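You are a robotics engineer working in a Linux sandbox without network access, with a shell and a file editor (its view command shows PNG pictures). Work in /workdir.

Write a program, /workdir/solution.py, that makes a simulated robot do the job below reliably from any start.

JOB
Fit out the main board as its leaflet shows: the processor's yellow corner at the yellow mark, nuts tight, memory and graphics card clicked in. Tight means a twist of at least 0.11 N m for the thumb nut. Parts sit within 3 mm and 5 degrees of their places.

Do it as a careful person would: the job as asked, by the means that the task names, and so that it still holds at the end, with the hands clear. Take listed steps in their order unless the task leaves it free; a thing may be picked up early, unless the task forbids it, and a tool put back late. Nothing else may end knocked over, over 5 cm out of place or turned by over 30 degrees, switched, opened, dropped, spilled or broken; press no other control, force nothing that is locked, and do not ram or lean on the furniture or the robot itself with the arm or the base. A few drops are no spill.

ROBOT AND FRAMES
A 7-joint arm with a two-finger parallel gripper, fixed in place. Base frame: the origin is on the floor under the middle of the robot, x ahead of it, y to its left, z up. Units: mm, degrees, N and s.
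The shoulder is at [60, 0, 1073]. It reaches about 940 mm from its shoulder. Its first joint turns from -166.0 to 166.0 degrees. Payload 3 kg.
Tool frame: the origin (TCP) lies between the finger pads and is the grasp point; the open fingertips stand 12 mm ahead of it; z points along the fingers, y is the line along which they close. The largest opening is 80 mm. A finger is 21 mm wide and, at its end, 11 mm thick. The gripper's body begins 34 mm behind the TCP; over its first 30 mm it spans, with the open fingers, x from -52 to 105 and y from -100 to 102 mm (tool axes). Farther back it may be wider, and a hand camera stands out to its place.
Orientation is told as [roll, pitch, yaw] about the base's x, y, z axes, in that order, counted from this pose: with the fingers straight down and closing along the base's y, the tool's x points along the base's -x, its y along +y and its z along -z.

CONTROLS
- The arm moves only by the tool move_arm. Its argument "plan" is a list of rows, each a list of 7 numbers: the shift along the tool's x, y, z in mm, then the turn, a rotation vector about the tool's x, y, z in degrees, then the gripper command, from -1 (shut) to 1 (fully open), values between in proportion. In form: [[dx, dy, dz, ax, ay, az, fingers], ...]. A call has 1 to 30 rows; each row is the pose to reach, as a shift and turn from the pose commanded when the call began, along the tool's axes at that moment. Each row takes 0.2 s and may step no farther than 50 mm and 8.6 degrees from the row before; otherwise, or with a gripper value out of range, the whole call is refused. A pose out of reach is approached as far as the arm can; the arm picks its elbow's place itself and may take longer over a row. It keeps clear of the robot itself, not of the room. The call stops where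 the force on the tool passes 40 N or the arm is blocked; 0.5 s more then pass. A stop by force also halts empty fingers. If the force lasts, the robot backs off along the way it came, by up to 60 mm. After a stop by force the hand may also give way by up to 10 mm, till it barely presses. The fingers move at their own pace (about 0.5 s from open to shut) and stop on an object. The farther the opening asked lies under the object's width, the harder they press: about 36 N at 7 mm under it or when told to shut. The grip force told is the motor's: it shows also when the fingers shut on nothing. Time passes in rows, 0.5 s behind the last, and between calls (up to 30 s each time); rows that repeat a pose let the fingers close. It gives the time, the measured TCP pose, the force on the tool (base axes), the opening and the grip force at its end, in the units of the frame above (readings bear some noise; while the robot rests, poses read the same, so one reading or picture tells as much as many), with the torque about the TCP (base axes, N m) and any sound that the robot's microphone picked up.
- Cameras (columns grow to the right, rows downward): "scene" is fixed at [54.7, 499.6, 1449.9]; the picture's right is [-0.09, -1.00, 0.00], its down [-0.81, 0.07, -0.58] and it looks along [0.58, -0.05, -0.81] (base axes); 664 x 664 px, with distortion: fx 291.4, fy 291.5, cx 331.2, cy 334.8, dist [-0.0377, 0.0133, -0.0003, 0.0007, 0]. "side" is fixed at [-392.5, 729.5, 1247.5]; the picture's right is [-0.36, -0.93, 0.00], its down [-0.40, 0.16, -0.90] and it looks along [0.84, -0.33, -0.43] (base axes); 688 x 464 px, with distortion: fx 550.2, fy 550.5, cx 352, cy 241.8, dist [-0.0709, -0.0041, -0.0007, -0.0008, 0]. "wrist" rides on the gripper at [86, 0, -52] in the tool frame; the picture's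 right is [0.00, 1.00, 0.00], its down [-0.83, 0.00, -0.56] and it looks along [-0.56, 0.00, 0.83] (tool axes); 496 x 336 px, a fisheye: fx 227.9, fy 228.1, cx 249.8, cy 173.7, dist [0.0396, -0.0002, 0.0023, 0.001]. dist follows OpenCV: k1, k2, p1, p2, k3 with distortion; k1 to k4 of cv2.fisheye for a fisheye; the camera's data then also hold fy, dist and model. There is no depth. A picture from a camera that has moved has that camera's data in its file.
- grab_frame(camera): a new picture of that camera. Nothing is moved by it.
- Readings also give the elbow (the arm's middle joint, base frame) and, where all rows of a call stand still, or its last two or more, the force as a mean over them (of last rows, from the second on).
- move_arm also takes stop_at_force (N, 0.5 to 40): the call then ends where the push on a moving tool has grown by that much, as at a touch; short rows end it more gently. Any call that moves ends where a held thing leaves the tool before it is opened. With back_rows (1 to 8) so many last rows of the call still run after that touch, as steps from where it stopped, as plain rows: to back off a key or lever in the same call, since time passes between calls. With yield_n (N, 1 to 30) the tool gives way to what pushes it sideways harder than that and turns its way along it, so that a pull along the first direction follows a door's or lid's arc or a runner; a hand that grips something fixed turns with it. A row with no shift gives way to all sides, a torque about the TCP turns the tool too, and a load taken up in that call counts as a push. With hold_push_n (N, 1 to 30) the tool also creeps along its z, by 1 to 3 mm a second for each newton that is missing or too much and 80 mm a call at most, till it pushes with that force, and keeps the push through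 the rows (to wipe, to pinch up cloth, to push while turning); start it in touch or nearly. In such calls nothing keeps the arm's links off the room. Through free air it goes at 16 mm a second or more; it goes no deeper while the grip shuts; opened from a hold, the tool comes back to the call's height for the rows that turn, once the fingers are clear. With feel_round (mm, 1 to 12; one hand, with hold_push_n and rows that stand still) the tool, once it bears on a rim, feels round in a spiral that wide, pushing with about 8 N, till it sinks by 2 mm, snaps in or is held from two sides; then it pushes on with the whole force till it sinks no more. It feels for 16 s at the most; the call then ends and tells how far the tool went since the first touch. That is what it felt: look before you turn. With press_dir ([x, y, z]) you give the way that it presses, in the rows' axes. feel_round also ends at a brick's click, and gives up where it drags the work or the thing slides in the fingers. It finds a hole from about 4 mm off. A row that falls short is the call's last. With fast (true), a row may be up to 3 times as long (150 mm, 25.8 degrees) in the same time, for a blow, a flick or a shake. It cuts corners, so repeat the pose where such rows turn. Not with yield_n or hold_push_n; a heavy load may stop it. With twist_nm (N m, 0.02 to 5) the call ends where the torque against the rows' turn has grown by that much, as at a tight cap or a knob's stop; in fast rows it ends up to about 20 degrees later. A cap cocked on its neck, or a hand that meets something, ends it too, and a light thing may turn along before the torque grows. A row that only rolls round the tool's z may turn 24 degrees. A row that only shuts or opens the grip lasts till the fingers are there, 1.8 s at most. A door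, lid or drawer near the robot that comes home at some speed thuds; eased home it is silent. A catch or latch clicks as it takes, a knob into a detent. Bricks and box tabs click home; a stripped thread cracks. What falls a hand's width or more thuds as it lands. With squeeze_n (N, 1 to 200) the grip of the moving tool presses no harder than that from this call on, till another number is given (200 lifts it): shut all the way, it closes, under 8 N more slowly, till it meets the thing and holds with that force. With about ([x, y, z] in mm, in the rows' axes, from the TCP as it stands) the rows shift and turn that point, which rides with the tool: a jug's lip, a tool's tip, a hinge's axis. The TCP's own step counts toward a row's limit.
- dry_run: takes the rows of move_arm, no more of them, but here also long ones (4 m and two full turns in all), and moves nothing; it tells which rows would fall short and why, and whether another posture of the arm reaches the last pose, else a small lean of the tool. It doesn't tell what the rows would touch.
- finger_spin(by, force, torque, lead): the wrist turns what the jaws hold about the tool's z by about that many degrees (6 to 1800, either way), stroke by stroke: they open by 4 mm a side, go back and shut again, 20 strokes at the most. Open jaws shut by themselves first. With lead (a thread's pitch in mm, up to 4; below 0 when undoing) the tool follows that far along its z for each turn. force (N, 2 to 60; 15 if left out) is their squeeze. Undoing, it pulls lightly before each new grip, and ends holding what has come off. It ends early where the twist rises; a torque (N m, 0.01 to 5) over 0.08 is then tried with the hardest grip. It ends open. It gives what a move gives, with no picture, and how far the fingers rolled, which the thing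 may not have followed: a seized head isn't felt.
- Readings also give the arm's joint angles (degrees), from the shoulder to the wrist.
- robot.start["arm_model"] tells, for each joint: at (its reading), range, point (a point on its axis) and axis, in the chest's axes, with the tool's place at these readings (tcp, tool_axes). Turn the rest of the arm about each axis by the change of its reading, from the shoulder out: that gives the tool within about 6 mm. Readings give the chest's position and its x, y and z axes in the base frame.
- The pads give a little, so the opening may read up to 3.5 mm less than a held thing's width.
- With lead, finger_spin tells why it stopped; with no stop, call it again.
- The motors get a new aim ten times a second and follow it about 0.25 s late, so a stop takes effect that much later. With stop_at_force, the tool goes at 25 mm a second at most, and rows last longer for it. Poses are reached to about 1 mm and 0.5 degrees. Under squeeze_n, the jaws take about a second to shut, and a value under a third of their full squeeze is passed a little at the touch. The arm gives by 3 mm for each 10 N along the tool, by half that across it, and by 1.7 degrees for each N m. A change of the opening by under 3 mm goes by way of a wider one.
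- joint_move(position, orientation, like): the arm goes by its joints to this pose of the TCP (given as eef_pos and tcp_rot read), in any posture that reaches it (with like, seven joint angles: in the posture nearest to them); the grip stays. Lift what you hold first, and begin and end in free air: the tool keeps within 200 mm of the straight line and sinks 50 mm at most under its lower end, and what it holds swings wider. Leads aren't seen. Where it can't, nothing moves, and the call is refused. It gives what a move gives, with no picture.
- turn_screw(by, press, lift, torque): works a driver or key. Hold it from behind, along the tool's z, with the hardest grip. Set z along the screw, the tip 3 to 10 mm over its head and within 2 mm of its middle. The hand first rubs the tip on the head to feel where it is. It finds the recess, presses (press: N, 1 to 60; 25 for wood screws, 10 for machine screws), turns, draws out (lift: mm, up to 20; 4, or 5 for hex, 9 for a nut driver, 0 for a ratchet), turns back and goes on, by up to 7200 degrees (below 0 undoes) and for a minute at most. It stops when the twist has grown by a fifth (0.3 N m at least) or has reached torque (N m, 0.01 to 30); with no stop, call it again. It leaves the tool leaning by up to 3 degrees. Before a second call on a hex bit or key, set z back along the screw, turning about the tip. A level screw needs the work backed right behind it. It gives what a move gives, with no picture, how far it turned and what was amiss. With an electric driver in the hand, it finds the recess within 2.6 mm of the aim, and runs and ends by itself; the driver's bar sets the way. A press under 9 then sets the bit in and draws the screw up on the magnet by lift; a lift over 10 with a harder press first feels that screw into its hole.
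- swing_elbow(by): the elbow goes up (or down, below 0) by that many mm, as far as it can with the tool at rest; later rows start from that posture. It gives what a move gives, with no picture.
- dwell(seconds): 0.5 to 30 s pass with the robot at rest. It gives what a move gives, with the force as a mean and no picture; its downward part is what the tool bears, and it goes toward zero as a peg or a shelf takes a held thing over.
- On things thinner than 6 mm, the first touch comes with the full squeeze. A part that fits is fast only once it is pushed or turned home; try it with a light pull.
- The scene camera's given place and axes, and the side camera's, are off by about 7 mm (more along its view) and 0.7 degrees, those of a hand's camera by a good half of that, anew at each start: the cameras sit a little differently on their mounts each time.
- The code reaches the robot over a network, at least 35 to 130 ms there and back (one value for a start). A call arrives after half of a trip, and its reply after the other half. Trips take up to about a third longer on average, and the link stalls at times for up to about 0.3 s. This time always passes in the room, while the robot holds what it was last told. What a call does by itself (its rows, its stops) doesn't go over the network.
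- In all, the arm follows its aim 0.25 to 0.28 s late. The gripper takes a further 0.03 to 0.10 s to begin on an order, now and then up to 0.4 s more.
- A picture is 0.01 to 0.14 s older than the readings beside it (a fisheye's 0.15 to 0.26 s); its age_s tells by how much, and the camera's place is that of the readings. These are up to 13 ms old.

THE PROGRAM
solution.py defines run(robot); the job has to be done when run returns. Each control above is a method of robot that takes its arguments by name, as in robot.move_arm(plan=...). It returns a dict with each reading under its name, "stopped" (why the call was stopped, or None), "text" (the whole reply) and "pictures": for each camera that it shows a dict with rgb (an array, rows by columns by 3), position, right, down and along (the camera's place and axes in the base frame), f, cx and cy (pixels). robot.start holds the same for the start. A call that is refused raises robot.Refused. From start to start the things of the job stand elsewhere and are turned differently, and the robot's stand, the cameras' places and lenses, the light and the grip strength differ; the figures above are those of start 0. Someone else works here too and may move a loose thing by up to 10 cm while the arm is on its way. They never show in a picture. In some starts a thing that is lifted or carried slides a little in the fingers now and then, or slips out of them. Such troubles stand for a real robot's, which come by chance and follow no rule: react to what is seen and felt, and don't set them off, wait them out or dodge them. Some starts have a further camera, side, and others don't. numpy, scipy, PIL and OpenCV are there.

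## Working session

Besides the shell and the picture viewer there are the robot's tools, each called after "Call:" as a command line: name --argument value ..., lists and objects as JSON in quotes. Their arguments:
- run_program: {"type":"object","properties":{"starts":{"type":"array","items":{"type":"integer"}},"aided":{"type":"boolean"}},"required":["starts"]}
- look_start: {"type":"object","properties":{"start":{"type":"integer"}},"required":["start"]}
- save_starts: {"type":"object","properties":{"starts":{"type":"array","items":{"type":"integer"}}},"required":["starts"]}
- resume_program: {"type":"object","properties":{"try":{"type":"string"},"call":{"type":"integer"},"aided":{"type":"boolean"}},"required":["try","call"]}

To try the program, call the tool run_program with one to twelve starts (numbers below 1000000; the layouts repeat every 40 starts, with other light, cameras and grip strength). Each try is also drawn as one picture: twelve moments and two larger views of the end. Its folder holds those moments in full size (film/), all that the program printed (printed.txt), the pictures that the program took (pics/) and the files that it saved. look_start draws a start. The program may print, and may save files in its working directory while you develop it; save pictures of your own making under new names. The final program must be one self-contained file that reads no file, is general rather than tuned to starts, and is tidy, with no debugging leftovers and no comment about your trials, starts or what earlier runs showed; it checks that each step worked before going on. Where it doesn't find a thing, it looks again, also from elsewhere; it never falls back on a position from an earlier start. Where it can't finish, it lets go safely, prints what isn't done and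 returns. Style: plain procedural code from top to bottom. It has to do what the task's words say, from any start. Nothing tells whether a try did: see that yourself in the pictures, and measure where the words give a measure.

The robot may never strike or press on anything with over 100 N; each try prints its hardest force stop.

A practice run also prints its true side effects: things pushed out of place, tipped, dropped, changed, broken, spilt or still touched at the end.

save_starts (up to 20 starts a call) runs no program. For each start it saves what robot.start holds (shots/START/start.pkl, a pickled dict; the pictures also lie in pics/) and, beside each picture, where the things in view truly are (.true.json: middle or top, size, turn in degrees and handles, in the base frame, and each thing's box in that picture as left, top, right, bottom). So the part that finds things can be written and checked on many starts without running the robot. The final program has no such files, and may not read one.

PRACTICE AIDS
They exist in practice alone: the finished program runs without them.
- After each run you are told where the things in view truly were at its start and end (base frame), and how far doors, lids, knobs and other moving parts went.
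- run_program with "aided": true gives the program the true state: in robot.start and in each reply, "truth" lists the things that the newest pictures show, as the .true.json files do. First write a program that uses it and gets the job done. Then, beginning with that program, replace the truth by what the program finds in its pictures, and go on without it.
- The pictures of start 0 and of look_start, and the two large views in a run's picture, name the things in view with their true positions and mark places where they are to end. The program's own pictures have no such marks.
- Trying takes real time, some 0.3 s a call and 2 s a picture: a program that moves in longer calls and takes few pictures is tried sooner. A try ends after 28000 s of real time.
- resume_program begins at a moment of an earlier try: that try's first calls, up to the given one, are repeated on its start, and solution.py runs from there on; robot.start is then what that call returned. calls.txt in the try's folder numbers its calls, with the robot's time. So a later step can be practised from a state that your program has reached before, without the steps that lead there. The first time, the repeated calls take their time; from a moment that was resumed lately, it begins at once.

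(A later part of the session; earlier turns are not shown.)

```bash
cd /workdir; cat src/60_handle.py
```

```text
# ---------------------------------------------------------------- picking up

def grip(x, y, z, yaw, pitch=0.0):
    """The tool in a part's frame: its fingertips' middle at a place, its fingers pointing down the part's z."""
    return shift(x, y, z) @ spin(z=yaw) @ spin(y=pitch) @ DOWNWARD @ shift(z=-12)


def lean_of(tool):
    return tilt_of(tool @ DOWNWARD)


def strain(pose):
    """A cost for tool poses at or beyond the arm's limits."""
    beyond = overreach(pose), abs(wrist_roll(pose) + 45) - 150, -28 - wrist_bend(pose)
    return np.maximum(beyond, 0) @ (10, 3, 3)


def awkwardness(tool):
    """A cost for coming down to a tool pose, whatever stands in the way."""
    return strain(tool) + strain(withdrawn(tool, 45)) + abs(wrist_roll(tool) + 20) / 30 + lean_of(tool) / 2


def tightness(room):
    return 4 * np.maximum(7 - room, 0) + 100 * np.maximum(0.5 - room, 0)


def crowding(tool, opening, things):
    """A cost for coming down to a tool pose close by things, or where the hand has met something before."""
    room = room_along([withdrawn(tool, distance) for distance in (0, 12, 30)], hand_points(opening), things)
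    met = [30 + 30 * (opening > wide - 2) for other, wide in state["met"]
           if gap(other, tool)[0] < 10 and abs(other[:3, 1] @ tool[:3, 1]) > 0.9 and other[2, 3] > tool[2, 3] - 2]
    return tightness(room) + sum(met)


def cheapest(options, extra):
    """The least total cost of options (cost, choice) with a further cost that is slow to tell, and its choice."""
    best = np.inf, None
    for cost, choice in sorted(options, key=lambda option: option[0]):
        if cost < best[0]:
            best = min(best, (cost + extra(choice), choice), key=lambda option: option[0])
    return best


def processor_grips():
    """By the middles of two sides at best; if it is held otherwise, it is set down and taken anew."""
    forms = [(0, 0, 0),  # cost, the pads beside the middle, pitch
             *[(40 + side, k * side, 0) for side in (3, 5, 7, 9) for k in (-1, 1)],
             *[(70, side, pitch) for side in (-7, 0, 7) for pitch in (-22, 22)]]
    return [(cost + shallow, spin(z=yaw) @ grip(side, 0, z + abs(pitch) / 6, 0, pitch), 40)
            for cost, side, pitch in forms for shallow, z in ((0, -3.5), (25, -2), (45, -1))
            for yaw in (0, 90, 180, 270)]


def nut_grips():
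    """By the head, from above at best; a nut held otherwise is set down and taken anew, once or twice."""
    forms = [(0, 0, 0, 12), (12, 0, 0, 7), (30, 0, 0, 1),  # cost, pitch, the head beside the pads' middle, its depth
             *[(cost, k * pitch, 0, depth) for pitch in (7, 11, 15, 20, 27) for k in (-1, 1)
               for cost, depth in ((45, 8), (60, 1))],
             (45, -42, 5, 2), (90, -135, 5, 0), (90, 160, 0, 1),
             *[(cost + abs(side), 90, side, depth) for side in (0, -7, 7)
               for cost, depth in ((110, 4), (114, 2), (150, 0.5))],
             *[(120, k * pitch, 0, 2) for pitch in (60, 75, 105, 120) for k in (-1, 1)]]
    heads = [(cost, shift(z=7) @ spin(y=pitch) @ DOWNWARD @ shift(side, 0, depth - 12), 15)
             for cost, pitch, side, depth in forms]
    necks = [(140, shift(z=-12) @ spin(y=90) @ DOWNWARD @ shift(z=-10), 10)]
    ends = [(cost + abs(side), spin(x=90) @ grip(side, 0, z, 0), 26)
            for side in (0, -6, 6) for cost, z in ((170, -3), (185, 1.5))]
    grips = [(cost, holding, width) for cost, holding, width in heads + necks + ends]
    grips += [(cost, holding @ spin(z=180), width) for cost, holding, width in necks + ends]
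    return [(cost, spin(z=yaw) @ holding, width) for cost, holding, width in grips for yaw in range(0, 360, 15)]


def slanted_grips(thickness, top, slant, depth):
    """Grips and widths for a leaning plate, thin along x: one pad so deep past its top, the other's tip on its face."""
    width = (thickness + depth * np.sin(np.radians(slant))) / np.cos(np.radians(slant))
    return [(shift(side * thickness / 2, 0, top) @ spin(y=-side * slant) @ grip(-side * width / 2, 0, -depth, yaw),
             width) for side in (-1, 1) for yaw in (90, 270)]


def stick_grips():
    """From above, either way up; at a slant if it leans; by its edges if it lies flat."""
    grips = [(cost + z, grip(0, 0, z, yaw), 7) for cost, yaw in ((0, 90), (20, 270)) for z in (0.5, 6)]
    for slant in range(10, 66, 3):
        depth = min(31 * np.cos(np.radians(slant)) - 7 * np.sin(np.radians(slant)), 18)
        grips += [(50 + slant / 3 + 6 * max(slant - 58, 0), *way) for way in slanted_grips(7, 20.5, slant, depth)]
    grips += [(cost + 60, spin(y=180) @ holding, width) for cost, holding, width in grips]
    return grips + [(150 + abs(x) / 2 - 2 * depth, stick_face(side) @ grip(x, 0, -depth, yaw, pitch), 41)
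                    for side in (-1, 1) for x in (0, -20, 20) for yaw in (0, 180)
                    for depth, pitch in ((2.6, 0), (9, 0), (0.5, -12), (0.5, 12))]


def card_grips():
    """From above; at a slant if it leans far."""
    grips = [(0, grip(-8, 0, 18, 0), 37), (20, grip(8, 0, 18, 180), 37)]
    return grips + [(80 + slant - 2 * depth + abs(x) / 10, shift(x) @ spin(z=90) @ holding, width)
                    for x in range(-60, 61, 6) for slant in (8, 16, 24, 32) for depth in (10, 15)
                    for holding, width in slanted_grips(37, 50, slant, depth)]


# The ways to hold each part: a cost, the tool in the part's frame, and the width between the fingers.
GRIPS = {
    "processor": processor_grips(),
    "water block": [(cost + abs(pitch) / 3, grip(0, 0, z + abs(pitch) / 4, yaw, pitch), 50)
                    for cost, z in ((0, -7), (10, -3)) for pitch in (0, -8, 8, -16, 16) for yaw in (0, 90, 180, 270)],
    "thumb nut": nut_grips(),
    "memory stick": stick_grips(),
    "graphics card": card_grips(),
}


def ready(kind, holding):
    """Tells whether a part can be fitted in this grip."""
    centred = kind != "processor" or np.linalg.norm(holding[:2, 3]) < 2
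    return kind == "water block" or (lean_of(holding) < 5 and centred)


def seats(kind, place, holding):
    """The part's possible frames on the board, each with a cost for this grip."""
    yaws = {"water block": (0, 180), "thumb nut": range(0, 360, 15)}.get(kind, (0,))
    return [(awkwardness(state["board"] @ place @ spin(z=yaw) @ holding), place @ spin(z=yaw)) for yaw in yaws]


def bystanders(place):
    """Beside the holder, things that the job does not use may stand close to a part."""
    x, y, _ = carry(inverse(state["holder"]), place)
    beside = abs(x) > 122.5 and ground_under(place) == TABLE_Z
    return [(state["holder"], [block_of(x + np.sign(x) * 122, y, 100, 200, -9, 49)])] if beside else []


def grasps(kind, pose):
    """The grips that the arm can take on a part at this pose: each a cost, with the grip, its width and the opening."""
    for cost, holding, width in GRIPS[kind]:
        tool = pose @ holding
        if lean_of(tool) < 53 and abs(tool[2, 1]) < {"thumb nut": 0.14, "graphics card": 0.75}.get(kind, 0.5):
            cost += awkwardness(tool)
            yield from [(cost + risk, (holding, width, width + play)) for risk, play in ((0, 12), (20, 6), (70, 3))]


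def plan_grasp(part, place, way=(0, 0, 0)):
    """The best grasp for a loose part, as it lies or after a slide, and its cost."""
    kind, pose, things = part["kind"], shift(*way) @ part["pose"], obstacles(but=part)
    unknown = bystanders(pose[:3, 3])

    def extra(choice):
        holding, width, opening = choice
        cost = crowding(pose @ holding, opening, things)
        cost += 60 * max(1.2 - room_along([pose @ holding], swept_points(width, opening), things), 0)
        cost += np.clip(-8 * room_along([pose @ holding], hand_points(opening), unknown), 0, 50)
        if kind != "thumb nut" and ready(kind, holding):
            cost += min(seat_cost for seat_cost, _ in seats(kind, place, holding))
        elif kind in PLATES and tilt_of(pose) < 4:
            cost += 200
        return cost

    return cheapest(grasps(kind, pose), extra)


def has_fallen(part):
    return part["slack"] == FALLEN_SLACK or on_board(part["pose"][:3, 3])


def see_again(part, views):
    """Brings a loose part's pose up to date from close pictures. Tells by how much it changed."""
    kind, before = part["kind"], part["pose"]
    spot, mix, least, size = PARTS[kind]["spot"]
    shown = plainest(kind, views, before[:3, 3])
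    found = [loose_fit(kind, before, shown, part["slack"])]
    found[0]["share"] += 0.02
    if found[0]["share"] < 0.67 or kind == "thumb nut" or has_fallen(part):
        near = patches(shown[-1], carry(before, spot), 30, mix, least, size, 1)
        found += [sighting(kind, views, patch) for patch in near or [carry(before, spot)]]
    seen = clearest(found)
    debug("see", kind, P(seen["pose"]), [round(f["share"], 2) for f in found], "fallen" * (seen["slack"] == FALLEN_SLACK))
    if seen["share"] < (0.47 if has_fallen(seen) or kind == "memory stick" else 0.52):
        forget(part)
        if seen["share"] < 0.4:
            state["empty"].append((kind, carry(before, spot)))
        raise Trouble(f"the {kind} is no longer where it was seen")
    part.update(seen)
    return gap(before, part["pose"])


def see_held(view):
    """Brings the held part's pose in the hand up to date from a picture; it may have slid since it was gripped."""
    held, tool = state["held"], view["tool"]
    outline = PARTS[held["kind"]]["outline"]
    pose, share = fit(outline, tool @ held["gripped"], [view], (0.4, 0.7, 0.4, 0.5, 0.3, 0.7), (4, 3, 2, 2), axes=tool)
    if share < 0.85 * held["share"]:
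        slid = [raised(tool @ held["gripped"], z) for z in np.arange(-25, 6, 2.5)]
        other = best_fit(outline, slid, [view], (0.6, 0.7, 2, 0.7, 2, 0.7), reaches=(5, 4, 3, 2, 2), axes=tool)
        debug("slid?", round(share, 2), round(other[1], 2))
        if other[1] > share + 0.12:
            pose, share = other
            held["gripped"] = inverse(tool) @ pose
    debug("held", D(inverse(tool) @ pose @ inverse(held["pose"])), round(share, 2))
    if share < 0.4 or not holds():
        raise Trouble(f"the {held['kind']} is not seen in the hand")
    held.update(pose=inverse(tool) @ pose, share=max(share, 0.75))


def hold(part, width):
    """Notes that the fingers have shut on a part."""
    gripped = inverse(state["tool"]) @ part["pose"]
    state["held"] = {"kind": part["kind"], "pose": gripped, "gripped": gripped, "width": width, "share": 0.85,
                     "from": part["pose"], "loosely": False, "troubles": 0}
    brief("shut")
    if not holds():
        state["met"].append((state["tool"], 0))
        raise Trouble(f"the fingers missed the {part['kind']}")


def holds():
    """Tells whether the fingers stand as wide as the held part is."""
    return abs(state["width"] + 1 - state["held"]["width"]) < 3


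def reach_round(tool, name):
    """Lowers the open fingers gently round a thing."""
    settle(withdrawn(tool, 40), 1.2)
    if not move(withdrawn(tool, 1), step=4, stop_at_force=6) and state["tool"][2, 3] > tool[2, 3] + 1.5:
        state["met"].append((tool, state["opening"]))
        raise Trouble(f"the hand met something on its way to the {name}")
    settle(tool, 0.6)


def scoop(kind, holding):
    """Squeezes a leaning part lightly while the hand rises, till it stands straight between the pads."""
    thickness, tips, squeeze = {"memory stick": (7, 12, 4), "graphics card": (37, 34, 18)}[kind]
    set_fingers(0, squeeze)
    for _ in range(20):
        brief("scoop")
        if state["width"] < thickness + 1.5:
            break
        move(raised(state["aim"], 3), step=1, rest=2)
    set_fingers(0)
    flip = spin(y=180 * (lean_of(holding) > 90))
    holding = flip @ holding
    x, y, _ = holding[:3, 0] * (holding[:3, 0] @ holding[:3, 3])
    hold({"kind": kind, "pose": state["tool"] @ inverse(flip @ grip(x, y, tips, yaw_of(holding)))}, thickness)
    state["held"]["loosely"] = True


def look_closely(part):
    """Looks at a loose part from nearby, at a fallen one from two sides. Returns the views."""
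    middle = part["pose"][:3, 3]
    along = {"memory stick": 1, "graphics card": 0}.get(part["kind"])
    yaw = bearing(middle) if along is None else np.degrees(np.arctan2(*part["pose"][1::-1, along]))
    turn = -55 if wrap(yaw - bearing(middle)) > 0 else 55
    views = [look(middle, 150, yaw + turn, 50)]
    known, holder = part["share"] > CLEAR, state["holder"]
    if not has_fallen(part) and see_again(part, views)[0] > 12 and known:
        find_holder()
        if gap(holder, state["holder"])[0] > 5:
            raise Trouble("the parts holder has been moved")
        middle, part["slack"] = part["pose"][:3, 3], FALLEN_SLACK
    if has_fallen(part):
        views.append(look(middle, 150, yaw - turn, 50))
        see_again(part, views)
    return views


def reach_for(part, views, plan):
    """Puts the open fingers round a loose part, by a plan that is made anew if the part is seen to lie otherwise."""
    for _ in range(3):
        cost, choice = plan()
        if cost > 400:
            raise Trouble(f"the {part['kind']} cannot be reached where it lies")
        holding, width, opening = choice
        debug("grasp", part["kind"], round(cost), D(holding), "w %.0f %.0f" % (width, opening), "tool", P(part["pose"] @ holding @ DOWNWARD))
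        set_fingers(opening)
        travel(withdrawn(part["pose"] @ holding, 45))
        views.append(snap())
        if np.less(see_again(part, views), (4, 8)).all():
            break
    reach_round(part["pose"] @ holding, part["kind"])
    forget(part)
    return holding, width


def pick_up(kind, place):
    """Takes a loose part of this kind and lifts it clear. One that offers no grip is only slid free, or tipped up."""
    part = min(loose_parts(kind), key=lambda part: plan_grasp(part, place)[0] + 300 * (part["share"] < SURE))
    views = look_closely(part)
    cost = plan_grasp(part, place)[0]
    if kind == "graphics card" and cost > 400:
        return raise_card(part, views)
    if kind != "graphics card" and cost > 170 and len(state["slides"]) < 12:
        effort, way = plan_slide(part, place)
        debug("direct", round(cost), "slide", effort)
        if effort < cost:
            return slide_free(part, way)
    holding, width = reach_for(part, views, lambda: plan_grasp(part, place))
    if kind in PLATES and 20 < abs(lean_of(holding) - 90) < 85:
        scoop(kind, holding)
    else:
        if has_fallen(part):
            set_fingers(0, 10)
        set_fingers(0)
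        hold(part, width)
    tool = state["tool"]
    if not move(raised(state["aim"], 25), step=6, rest=2):
        state["met"] += [(tool, 0)] * int(has_fallen(part))
        raise Trouble(f"the {kind} did not come up with the hand")


# ---------------------------------------------------------------- setting down and taking anew

def let_go(opening=None):
    """Opens the fingers a little and draws them up."""
    state["held"] = None
    set_fingers(opening or state["width"] + 8)
    go(raised(state["aim"], 45), step=15, rest=2)


def touch_down(tool, margin):
    """Lowers the held part till it touches, which is expected within a margin of this tool pose."""
    travel(raised(tool, margin + 20))
    if move(raised(tool, margin), step=4, stop_at_force=5):
        settle(raised(tool, margin), 1.0)
        move(raised(tool, -margin), step=1.2, stop_at_force=3)
    brief("touch down " + D(inverse(tool) @ state["tool"]))
    if not holds():
        raise Trouble(f"the {state['held']['kind']} has left the hand")


def set_down(pose, rest):
    """Leaves the held part at a pose, from which it is expected to come to a rest."""
    kind = state["held"]["kind"]
    touch_down(pose @ inverse(state["held"]["pose"]), 8)
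    let_go()
    expect(kind, rest)


def cheapest_stand(poses, extra=lambda pose: 0):
    """Of poses on the holder for the held part, the one that suits the hand and keeps clear of the loose parts."""
    held, things = state["held"], obstacles()
    points = box_points(PARTS[held["kind"]]["boxes"], 8)

    def further(pose):
        room = clearance(carry(pose, points), loose_things(state["loose"]))
        return crowding(pose @ inverse(held["pose"]), held["width"] + 8, things) + 10 * max(18 - room, 0) + extra(pose)

    return cheapest([(awkwardness(pose @ inverse(held["pose"])), pose) for pose in poses], further)[1]


def nut_rise(pose):
    """How high a nut's middle lies over its lowest point."""
    return max(radius * np.hypot(*pose[:2, 2]) - z * pose[2, 2] for z, radius in ((-13, 5), (1, 7.9), (13, 7.9)))


def settled_nut(pose):
    """The pose in which a nut comes to rest when it is let go."""
    heading = np.degrees(np.arctan2(pose[1, 2], pose[0, 2]))
    rest = frame(pose[:3, 3], (0, 0, heading)) @ spin(y=0 if tilt_of(pose) < 20 else 90 if tilt_of(pose) < 140 else 180)
    return raised(rest, nut_rise(rest) - nut_rise(pose))


def turn_nut(place):
    """Sets a nut that is held aslant down on the holder: upright if the hand can lean that far, else on its side."""
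    held = state["held"]["pose"]
    askew = np.degrees(np.arctan2(-held[0, 2], -held[2, 2])) if abs(held[1, 2]) < 0.7 else 90
    upright = abs(askew) < 50
    lean = -np.clip(askew, -39, 39) if upright else np.sign(askew) * np.clip(abs(askew), 90, 110) - askew
    spots = ([(*PEDESTAL, 9), (45, 0, 6)] if upright else []) + [(x, y, 0) for x in (15, 90) for y in (-75, -50)]
    turns = yawed(range(0, 360, 20), spin(y=lean) @ DOWNWARD @ frame(turn=turn_of(held)))
    poses = [raised(shift(*carry(state["holder"], spot)) @ turn, nut_rise(turn)) for spot in spots for turn in turns]
    pose = cheapest_stand(poses, lambda pose: 0 if upright else
                          plan_grasp({"kind": "thumb nut", "pose": settled_nut(pose)}, place)[0])
    debug("turn nut", round(askew), round(lean), P(pose), "tool", P(pose @ inverse(held) @ DOWNWARD))
    set_down(pose, settled_nut(pose))


def stand_processor():
    """Sets a processor that is held off its middle or aslant down on its stand."""
    pose = cheapest_stand([state["holder"] @ shift(*PEDESTAL, 11.6) @ spin(z=yaw) for yaw in range(0, 360, 90)])
    set_down(pose, pose)


def topple_stick():
    """Sets a memory stick that is held upside down on the holder at a slant, so that it falls flat."""
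    upended = shift(z=20.5) @ spin(y=180)
    feet = [state["holder"] @ shift(x, -40) @ spin(z=yaw) @ shift(20.5) for x in (0, 96) for yaw in (0, 180)]
    slanted = [spin(y=-20) @ upended @ spin(z=turn) for turn in (0, 180)]
    pose = cheapest_stand([foot @ part for foot in feet for part in slanted])
    foot = min(feet, key=lambda foot: gap(foot, pose)[0])
    debug("topple", D(inverse(state["holder"]) @ pose))
    set_down(pose, raised(foot @ spin(y=-70) @ inverse(foot) @ pose, 3.5))


def lean_stick():
    """Lays a flat memory stick half over a pair of the holder's clips, so that it tips into the gap beside them."""
    side = -np.sign(state["held"]["pose"][2, 0])
    flat = spin(z=90 + 90 * side) @ spin(y=-90 * side)  # the same face up, and its top toward x
    poses = [state["holder"] @ shift(-72.5, -6) @ spin(z=yaw) @ shift(8.5, 0, 18.5) @ flat for yaw in (0, 180)]
    aside = [state["holder"] @ shift(95, -30, 3.5) @ spin(z=yaw) @ flat for yaw in (0, 180)]
    pose = cheapest_stand(poses + aside, lambda pose: 100 * (pose[2, 3] < HOLDER_Z + 10))
    debug("lean stick", D(inverse(state["holder"]) @ pose))
    tipped_over = raised(pose, -6) @ spin(y=30 * side)
    set_down(pose, tipped_over if pose[2, 3] > HOLDER_Z + 10 else pose)


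def put_aside():
    """Sets the held part down, a nut on a free spot of the holder and another part where it was taken."""
    held, pose = state["held"], state["held"]["from"]
    if held["kind"] == "thumb nut":
        turns = yawed(range(0, 360, 30), DOWNWARD @ frame(turn=turn_of(held["pose"])))
        pose = cheapest_stand([raised(shift(*carry(state["holder"], (x, y, 0))) @ turn, nut_rise(turn))
                               for x in (15, 90) for y in (-75, -50) for turn in turns])
    set_down(pose, pose)


def grip_anew():
    """Stands the held memory stick on the holder, upright between the loosened pads, and grips it anew."""
    yaw = 90 if state["held"]["pose"][0, 1] < 0 else 270
    pose = cheapest_stand([state["holder"] @ shift(x, -40, 20.5) @ spin(z=turn) for x in (0, 95) for turn in (0, 180)])
    tool = pose @ grip(0, 0, 0.5, yaw)
    touch_down(tool, 16)
    state["held"] = None
    set_fingers(9.5)
    settle(tool, 0.6)
    set_fingers(0)
    pose, _ = fit(memory_outline, pose, [snap()], (5, 0.5, 0.4, 0.5, 0.3, 0.7), (10, 7, 5, 3, 2, 2), axes=state["tool"])
    debug("anew", D(inverse(tool) @ pose), round(_, 2))
    hold({"kind": "memory stick", "pose": pose}, 7)
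    go(raised(state["aim"], 25), step=6, rest=2)
```

```bash
cd /workdir; cat src/62_slide.py src/65_drag.py src/67_card.py; cat dev/strip.py; cat dev/ed.py; cat dev/tail_common.py; cat build.sh
```

```text
# ---------------------------------------------------------------- sliding a wedged part free

def open_ways(part):
    """The level slides that the things round a part leave open to it, but none toward the table's edge."""
    pose, things = part["pose"], obstacles(but=part) + bystanders(part["pose"][:3, 3])
    points = carry(pose, box_points([(low + 0.7, high - 0.7) for low, high in PARTS[part["kind"]]["boxes"]], 2.5))
    ground = state["board" if on_board(pose[:3, 3]) else "holder"]
    headings = np.array([carry(spin(z=yaw_of(ground) + turn), (1, 0, 0)) for turn in range(0, 360, 15)])
    ways = headings[:, None] * np.array([*range(4, 20), *range(20, 61, 4)])[:, None]
    room = np.array([distances(points + line[:, None], things, 1.0).min(1) for line in ways])
    ways = ways[np.minimum.accumulate(room, 1) > min(clearance(points, things), 0) - 0.3]
    depths = carry(inverse(state["holder"]) @ state["drawn"], np.vstack([ways, (0, 0, 0)]) + pose[:3, 3])[:, 1]
    return ways[on_board(pose[:3, 3]) | (depths[:-1] > min(depths[-1], -130))]


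def plan_slide(part, place):
    """The slide that best frees a part for a grasp, and the cost of both."""
    ways, things, middle = open_ways(part), obstacles(but=part), part["pose"][:3, 3]
    efforts = 70 + 1.5 * np.linalg.norm(ways, axis=1)
    for start, heading in state["slides"]:
        efforts += 70 * (np.linalg.norm(start - middle) < 2.5) * (unit(ways) @ heading > 0.9)
    hopes = np.full(len(ways), np.inf)
    for cost, (holding, width, opening) in grasps(part["kind"], part["pose"]):
        tips = swept_points(width, opening, 6)
        room = distances(carry(part["pose"] @ holding, tips[tips[:, 2] > 11]) + ways[:, None], things, 7.0).min(1)
        hopes = np.minimum(hopes, cost + tightness(room))
    best = np.argsort(efforts + hopes)[:15]
    return cheapest(zip(efforts[best], ways[best]), lambda way: plan_grasp(part, place, way)[0])


def draw_along(tool, way, force, name):
    """Lowers the shut fingertips onto a thing, and draws it along with a light push."""
    set_fingers(0)
    travel(raised(tool, 20))
    settle(raised(tool, 12), 0.8)
    if move(raised(tool, -6), step=2, stop_at_force=4):
        raise Trouble(f"the {name} is not felt where it was seen")
    brief("on top " + D(inverse(tool) @ state["tool"]))
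    push_down(force, 3)
    step = min(np.linalg.norm(way) / 8, 4)
    move(shift(*way) @ state["aim"], step=step, rest=3, hold_push_n=force, press_dir=downward())
    brief("drawn " + D(inverse(shift(*way) @ tool) @ state["tool"]))
    go(raised(state["aim"], 45), step=5, rest=2)


def slide_free(part, way):
    """Slides a part under the fingertips; a lying nut rolls, and so goes half as far as they do."""
    kind, pose, stroke = part["kind"], part["pose"], way
    middle = carry(pose, (0, 0, 7 * (kind == "thumb nut")))
    if kind == "thumb nut" and abs(pose[2, 2]) < 0.7:
        stroke = 2 * way - pose[:3, 2] * (1, 1, 0) * (way @ pose[:3, 2])
        stroke *= min(1, 18 / np.linalg.norm(stroke - way + 1e-6) / 2)
    points = carry(pose, box_points(PARTS[kind]["boxes"], 2.5))
    top = points[np.linalg.norm(points[:, :2] - middle[:2], axis=1) < 8, 2].max()
    tools = [grip(middle[0] + x, middle[1] + y, top + abs(pitch) / 6, yaw, pitch) for pitch in (0, -20, 20)
             for x, y in ((0, 0), (4, 0), (-4, 0), (0, 4), (0, -4)) for yaw in range(0, 360, 15)]
    things = obstacles(but=part) + bystanders(middle)
    cost, tool = cheapest([(awkwardness(tool) + 3 * np.linalg.norm(carry(tool, (0, 0, 12))[:2] - middle[:2]), tool)
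                           for tool in tools],
                          lambda tool: max(crowding(shift(*(k * stroke)) @ tool, 0, things) for k in (0, 0.5, 1)))
    debug("slide", kind, way, stroke, round(cost), P(tool @ DOWNWARD))
    state["slides"].append((pose[:3, 3], unit(way)))
    if cost > 400:
        raise Trouble(f"the {kind} cannot be reached where it lies")
    draw_along(tool, stroke, 4, kind)
    part.update(pose=shift(*way) @ pose, slack=FALLEN_SLACK)
# ---------------------------------------------------------------- bringing things within reach

# Sturdy places to pinch, with their widths and the fingers' opening: the board's port block and power socket,
# and the holder's empty processor stand.
BOARD_HANDLES = [*[(grip(95.5, y, 9.5, yaw), 17, 26) for y in (-70, -29, 12) for yaw in (90, 270)],
                 *[(grip(-94.5, y, 4, yaw), 11, 16.5) for y in (-55, -30) for yaw in (90, 270)]]
HOLDER_HANDLES = [(grip(*PEDESTAL, 2.5, yaw), 30, 39) for yaw in (90, 270)]


def drag(name, handles, way, lift=0.0):
    """Pinches the board or the holder and slides it over the table, with all that lies on it."""
    things, options = obstacles(), []
    for holding, width, opening in handles:
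        tool = state[name] @ holding
        options.append((awkwardness(tool) + strain(shift(*way) @ tool), (tool, width, opening)))
    cost, (tool, width, opening) = cheapest(options, lambda handle: crowding(handle[0], handle[2], things))
    debug("drag", name, way, width, round(cost))
    if cost > 150:
        raise Trouble(f"the {name} cannot be reached")
    set_fingers(opening)
    travel(raised(tool, 45))
    reach_round(tool, name)
    set_fingers(0)
    start, aim = state["tool"][:3, 3], state["aim"]
    slide = [raised(aim, lift), *path(raised(aim, lift), raised(shift(*way) @ aim, lift), 5), *[shift(*way) @ aim] * 3]
    arrived = abs(state["width"] + 1 - width) < 3 and follow(slide, stop_at_force=25)
    brief("dragged")
    moved = shift(*((state["tool"][:3, 3] - start) * (1, 1, 0)))
    if name == "holder":
        for part in state["loose"]:
            part["pose"] = moved @ part["pose"] if on_holder(part["pose"][:3, 3]) else part["pose"]
        state["drawn"] = moved @ state["drawn"]
    state[name] = moved @ state[name]
    let_go(opening)
    if not arrived:
        state["met"].append((tool, opening))
        raise Trouble(f"the {name} did not slide")


def way_in(tools, points, others):
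    """The slide toward the table's front that brings the tool poses within reach, and its points past other things."""
    options = []
    for turn in (0, -15, 15, -30, 30):
        direction = carry(spin(z=yaw_of(state["holder"]) + turn), (0, -1, 0))
        for length in range(20, 150, 5):
            if max(overreach(shift(*(length * direction)) @ tool) for tool in tools) < -10:
                room = min(clearance(points + step * direction, others) for step in range(5, length + 1, 5))
                options.append((abs(turn) + length + 100 * max(3 - room, 0), length * direction))
                break
    if not options:
        raise Trouble("a place is too far away")
    return min(options, key=lambda option: option[0])[1]


def fetch_board():
    """Draws the board nearer if a place on it that is still to be filled lies out of reach."""
    tools = [raised(state["board"] @ place @ GRIPS[kind][0][1], height)
             for kind, place in STEPS[len(state["fitted"]):] for height in (0, 45)]
    if max(map(overreach, tools)) > 0:
        points = carry(state["board"], box_points(BOARD_BOXES[:1], 10))
        way = way_in(tools, points, [(state["holder"], HOLDER_BOXES[:1])] + loose_things(state["loose"]))
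        check_board()
        drag("board", BOARD_HANDLES, way)
        check_board()


def fetch_holder(kind):
    """Draws the holder nearer if a part of this kind stands on it out of reach."""
    parts = [part for part in loose_parts(kind) if on_holder(part["pose"][:3, 3])]
    poses = [part["pose"] if tilt_of(part["pose"]) < 10 else shift(*part["pose"][:3, 3]) @ shift(z=-10)
             for part in parts]
    if kind == "graphics card" and parts:
        poses.append(state["holder"] @ shift(*CARD_HOME))
    tools = [raised(pose @ GRIPS[kind][0][1], height) for pose in poses for height in (0, 45)]
    if tools and max(map(overreach, tools)) > 0:
        points = carry(state["holder"], box_points(HOLDER_BOXES[:1], 10))
        beside = [part for part in state["loose"] if not on_holder(part["pose"][:3, 3])]
        way = way_in(tools, points, [(state["board"], BOARD_BOXES[:1])] + loose_things(beside))
        find_holder()
        drag("holder", HOLDER_HANDLES, way)


def return_holder():
    """Slides the holder back by as much as it was drawn, with its front lifted over the table's edge."""
    way = -state["drawn"][:3, 3]
    if np.linalg.norm(way) > 15:
        find_holder()
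        drag("holder", HOLDER_HANDLES, way, 6)




# ---------------------------------------------------------------- a fallen graphics card

def bracket_grip(slant):
    """The tool on the end of the card's bracket: from the top at slant 0, from the stripes' side at 90."""
    corner = shift(84, -18.5, 51.5) @ spin(x=max(slant - 90, 0)) @ shift(y=12)
    return corner @ spin(x=min(slant, 90)) @ grip(0, 10.5, 0, 270)


def tipping(pose):
    """The card's and the tool's poses as a card is tipped up from its fan, over its cover's edge, then its contacts."""
    cover, contacts = shift(0, 18.5, -45.2), shift(0, -14, -56.4)
    cards = [pose @ cover @ spin(x=angle) @ inverse(cover) for angle in np.linspace(0, 71, 27)]
    cards += [cards[-1] @ contacts @ spin(x=angle) @ inverse(contacts) for angle in np.linspace(2.5, 38.5, 16)]
    return cards, [card @ bracket_grip(max(104 - 3.4 * index, 27)) for index, card in enumerate(cards)]


def pull_card(part, way):
    """Slides a card that lies flat over the table, under the shut fingertips."""
    touch = part["pose"] @ shift(0, -18.5, -12)
    tool = min((touch @ spin(x=slant) @ grip(0, 10.5, 0, 270) for slant in range(90, 136, 5)), key=awkwardness)
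    debug("pull", P(tool @ DOWNWARD), overreach(tool), way)
    draw_along(tool, way, 8, "graphics card")
    part["pose"] = shift(*way) @ part["pose"]


def lean_card(part, views):
    """Pinches the bracket of the flat card lightly, and tips the card over till it leans on the holder's rear clips."""
    reach_for(part, views, lambda: (0, (bracket_grip(104), 1.5, 14)))
    set_fingers(0, squeeze=5)
    cards, tools = tipping(part["pose"])
    brief("pinched " + D(inverse(state["holder"]) @ cards[-1] @ shift(0, -14, -56.4)))
    debug("over", [round(overreach(p)) for p in tools[::4]], [round(wrist_bend(p)) for p in tools[::4]])
    tipped_up = 0.5 < state["width"] < 3 and follow(tools[1:] + tools[-1:], stop_at_force=9)
    brief("tipped")
    let_go(14)
    expect("graphics card", cards[-1])
    if not tipped_up:
        raise Trouble("the graphics card did not tip up")


def raise_card(part, views):
    """Takes a card that lies flat behind the holder a step on: it is pulled square to the holder, or leaned on it."""
    find_holder()
    foot = inverse(state["holder"]) @ part["pose"] @ shift(0, 18.5, -45.2) @ spin(x=90)
    space, front = foot[1, 3] - 160, -state["holder"][:3, 1]
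    short = 1.15 * max(map(overreach, tipping(part["pose"])[1]))
    debug("raise card", D(foot), short)
    if tilt_of(foot) > 8 or abs(yaw_of(foot)) > 45 or abs(foot[0, 3]) > 120 or space < -5:
        raise Trouble("the graphics card cannot be raised where it lies")
    if short > 0 or abs(yaw_of(foot)) > 2.5 or abs(foot[0, 3]) > 35:
        if short + 8 > space:
            drag("holder", HOLDER_HANDLES, front * (short + 12 - space))
        aside = (np.clip(foot[0, 3], -20, 20) - foot[0, 3]) * state["holder"][:3, 0]
        pull_card(part, aside + front * (max(short + 12, space) + 6))
    else:
        if abs(space - 38) > 1:
            drag("holder", HOLDER_HANDLES, front * (38 - space))
        lean_card(part, views)


def stow_card():
    """Stands the held card between its clips on the holder."""
    held, pose = state["held"], state["holder"] @ shift(*CARD_HOME)
    travel(raised(pose, 52) @ inverse(held["pose"]))
    swings = [state["tool"] @ spin(y=angle) @ held["pose"] for angle in (0, -5, 5, -10, 10)]
    seen, share = best_fit(card_outline, swings, [snap()], (4, 0.5, 4, 0.5, 4, 0.5),
                           reaches=(9, 7, 5, 3, 2), axes=state["tool"])
    debug("stow", D(inverse(state["tool"] @ held["pose"]) @ seen), round(share, 2))
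    if share > 0.5:
        held["pose"] = inverse(state["tool"]) @ seen
    tool = pose @ inverse(held["pose"])
    touch_down(tool, 32)
    if state["tool"][2, 3] > tool[2, 3] + 10:
        push_down(8, 3, feel_round=3)
        brief("feel " + D(inverse(tool) @ state["tool"]))
    if state["tool"][2, 3] > tool[2, 3] + 10:
        raise Trouble("the graphics card does not go between its clips")
    let_go()
    expect("graphics card", pose)
"""final build: src without debug()/brief() statements"""
import ast, glob, re, sys
parts = [open(f).read().strip("\n") for f in sorted(glob.glob('/workdir/src/*.py'))]
text = "\n\n\n".join(parts) + "\n"
tree = ast.parse(text); drop = set()
for n in ast.walk(tree):
    if isinstance(n, ast.Expr) and isinstance(n.value, ast.Call) and getattr(n.value.func, 'id', '') in ('debug', 'brief'):
        drop |= set(range(n.lineno, n.end_lineno + 1))
text = "".join(l for i, l in enumerate(text.splitlines(True), 1) if i not in drop)
text = re.sub(r"\n{4,}", "\n\n\n", text)
out = sys.argv[1] if len(sys.argv) > 1 else '/workdir/solution.py'
open(out, 'w').write(text)
# unused names, undefined names, long lines
import builtins
tree = ast.parse(text)
top = {n.name for n in tree.body if isinstance(n, (ast.FunctionDef, ast.ClassDef))}
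for n in tree.body:
    if isinstance(n, ast.Assign): top |= {x.id for t in n.targets for x in ast.walk(t) if isinstance(x, ast.Name)}
    if isinstance(n, (ast.Import, ast.ImportFrom)): top |= {a.asname or a.name for a in n.names}
loads = [x.id for x in ast.walk(tree) if isinstance(x, ast.Name) and isinstance(x.ctx, ast.Load)]
print("unused top:", sorted(top - set(loads) - {"run"}))
for f in tree.body:
    if isinstance(f, ast.FunctionDef):
        st = {x.id for x in ast.walk(f) if isinstance(x, ast.Name) and isinstance(x.ctx, ast.Store)} | {a.arg for x in ast.walk(f) if isinstance(x, ast.arguments) for a in x.args + [x.vararg, x.kwarg] if a}
        st |= {x.name for x in ast.walk(f) if isinstance(x, (ast.FunctionDef, ast.ExceptHandler)) and x is not f and x.name}
        ld = {x.id for x in ast.walk(f) if isinstance(x, ast.Name) and isinstance(x.ctx, ast.Load)}
        if st - ld - {"_"}: print("unused in", f.name, st - ld - {"_"})
        if ld - st - top - set(dir(builtins)): print("undefined in", f.name, ld - st - top - set(dir(builtins)))
        if (st & top): print("shadows in", f.name, st & top)
print("lines", text.count("\n"), "longest", max(map(len, text.split("\n"))), "over 120:", sum(len(l) > 120 for l in text.split("\n")))
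def sub(f,*pairs):
    f='/workdir/src/'+f; s=open(f).read()
    for a,b in pairs:
        assert s.count(a)==1,(f,a,s.count(a)); s=s.replace(a,b)
    open(f,'w').write(s)
def between(f,a,b,new):
    f='/workdir/src/'+f; s=open(f).read(); i=s.index(a); j=s.index(b,i) if b else len(s); open(f,'w').write(s[:i]+new+s[j:])


# ======== development hooks
import pickle, time, traceback, glob, os
np.set_printoptions(suppress=True, precision=2, linewidth=200)
_print = print
_out = open("log.txt", "w", buffering=1)
def debug(*a, only=True, **k):
    if only: _print(*a, file=_out)
def print(*a, **k):
    debug(*a)
    if str(a[0] if a else "").startswith(("Stopped", "Not ", "END")): _print(*a)
LOG = {"views": [], "marks": {}, "calls": 0}
_snap = snap
def snap():
    v = _snap()
    import inspect
    v["tag"] = "/".join(f.function for f in inspect.stack()[1:5][::-1]); v["n"] = len(LOG["views"]); v["time"] = state["reply"]["time"]
    LOG["views"].append(dict(v, image=None, mount=state["mount"], board=state.get("board"), holder=state.get("holder"), held=dict(state["held"]) if state["held"] else None, fitted=list(state["fitted"])))
    print("  #%d t=%.0f"%(v["n"],v["time"]))
    return v
class Counted:
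    def __init__(s, r): s.r = r; s.start = r.start; s.Refused = r.Refused
    def __getattr__(s, n):
        f = getattr(s.r, n)
        def g(*a, **k):
            LOG["calls"] += 1
            t = time.time(); r = f(*a, **k); c = LOG.setdefault("real", {}).setdefault(n, [0, 0]); c[0] += 1; c[1] += time.time() - t
            if r.get("stopped") and "changed by as much" not in r["stopped"] and "twist" not in r["stopped"]:
                import inspect
                print("   STOP", "/".join(f.function for f in inspect.stack()[1:6][::-1]), r["stopped"], r.get("stops so far"), "t", r.get("time"), r["contact_force"], r["eef_pos"])
            if r.get("heard"): print("   heard", r["heard"], "t", r.get("time"))
            return r
        return g
def plain(): return {k: v for k, v in state.items() if k not in ("robot",)}
def mark(name):
    import copy
    LOG["marks"][name] = (LOG["calls"], copy.deepcopy({k: (v if k != "reply" else {a: b for a, b in v.items() if a != "pictures"}) for k, v in plain().items()}))
    print("MARK", name, "call", LOG["calls"], "t", state["reply"]["time"])
def restore(robot, run, name):
    L = pickle.load(open(glob.glob(f"/workdir/runs/{run}*/log.pkl")[0], "rb"))
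    LOG["calls"], s = L["marks"][name]
    state.update(s); state["robot"] = Counted(robot)
def dump():
    LOG["state"] = {k: v for k, v in plain().items() if k != "reply"}
    pickle.dump(LOG, open("log.pkl", "wb"))
def P(T):
    return "(%.2f %.2f %.2f | yaw %.2f tilt %.2f)" % (*T[:3, 3], yaw_of(T), tilt_of(T))
def D(T): return "(%.2f %.2f %.2f | %.2f %.2f %.2f)" % (*T[:3, 3], *turn_of(T))
def brief(t=""):
    r = state["reply"]
    skip = ('stopped','text','time','eef_pos','tcp_rot','contact_force','mean force','moment','width','gripper_force','joint angles','elbow','chest position','chest axes','pictures','truth','stopped in row',"joints allow a turn about the tool's z of",'stops so far','arm_model')
    print(t, "t", r["time"], "F", r.get("mean force", r["contact_force"]), "M", r["moment"], "w", r["width"], r["gripper_force"], "|", (r["stopped"] or "")[:60], {k: str(v)[:200] for k, v in r.items() if k not in skip and not k.startswith('stopped')} or "")
def truth(name):
    out = {}
    for cam in ("scene", "side"):
        for t in state["robot"].grab_frame(camera=cam)["truth"]:
            if t["name"] == name: out[tuple(t["centre"])] = shift(*t["centre"]) @ spin(z=t["yaw"])
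    return list(out.values())
_run = run
def trial(robot): _run(Counted(robot))
T0 = time.time()
def run(robot):
    try: trial(robot)
    except Exception: traceback.print_exc(file=_out); _print("EXC", traceback.format_exc()[-300:])
    finally:
        print("END real %.0f cpu %.0f" % (time.time() - T0, time.process_time()), {k: (v[0], round(v[1])) for k, v in LOG.get("real", {}).items()}, "fitted", len(state.get("fitted", []))); dump()
#!/bin/bash
# build.sh [tail files...]
cd /workdir; cat src/*.py "$@" > solution.py; python3 -m py_compile solution.py
```

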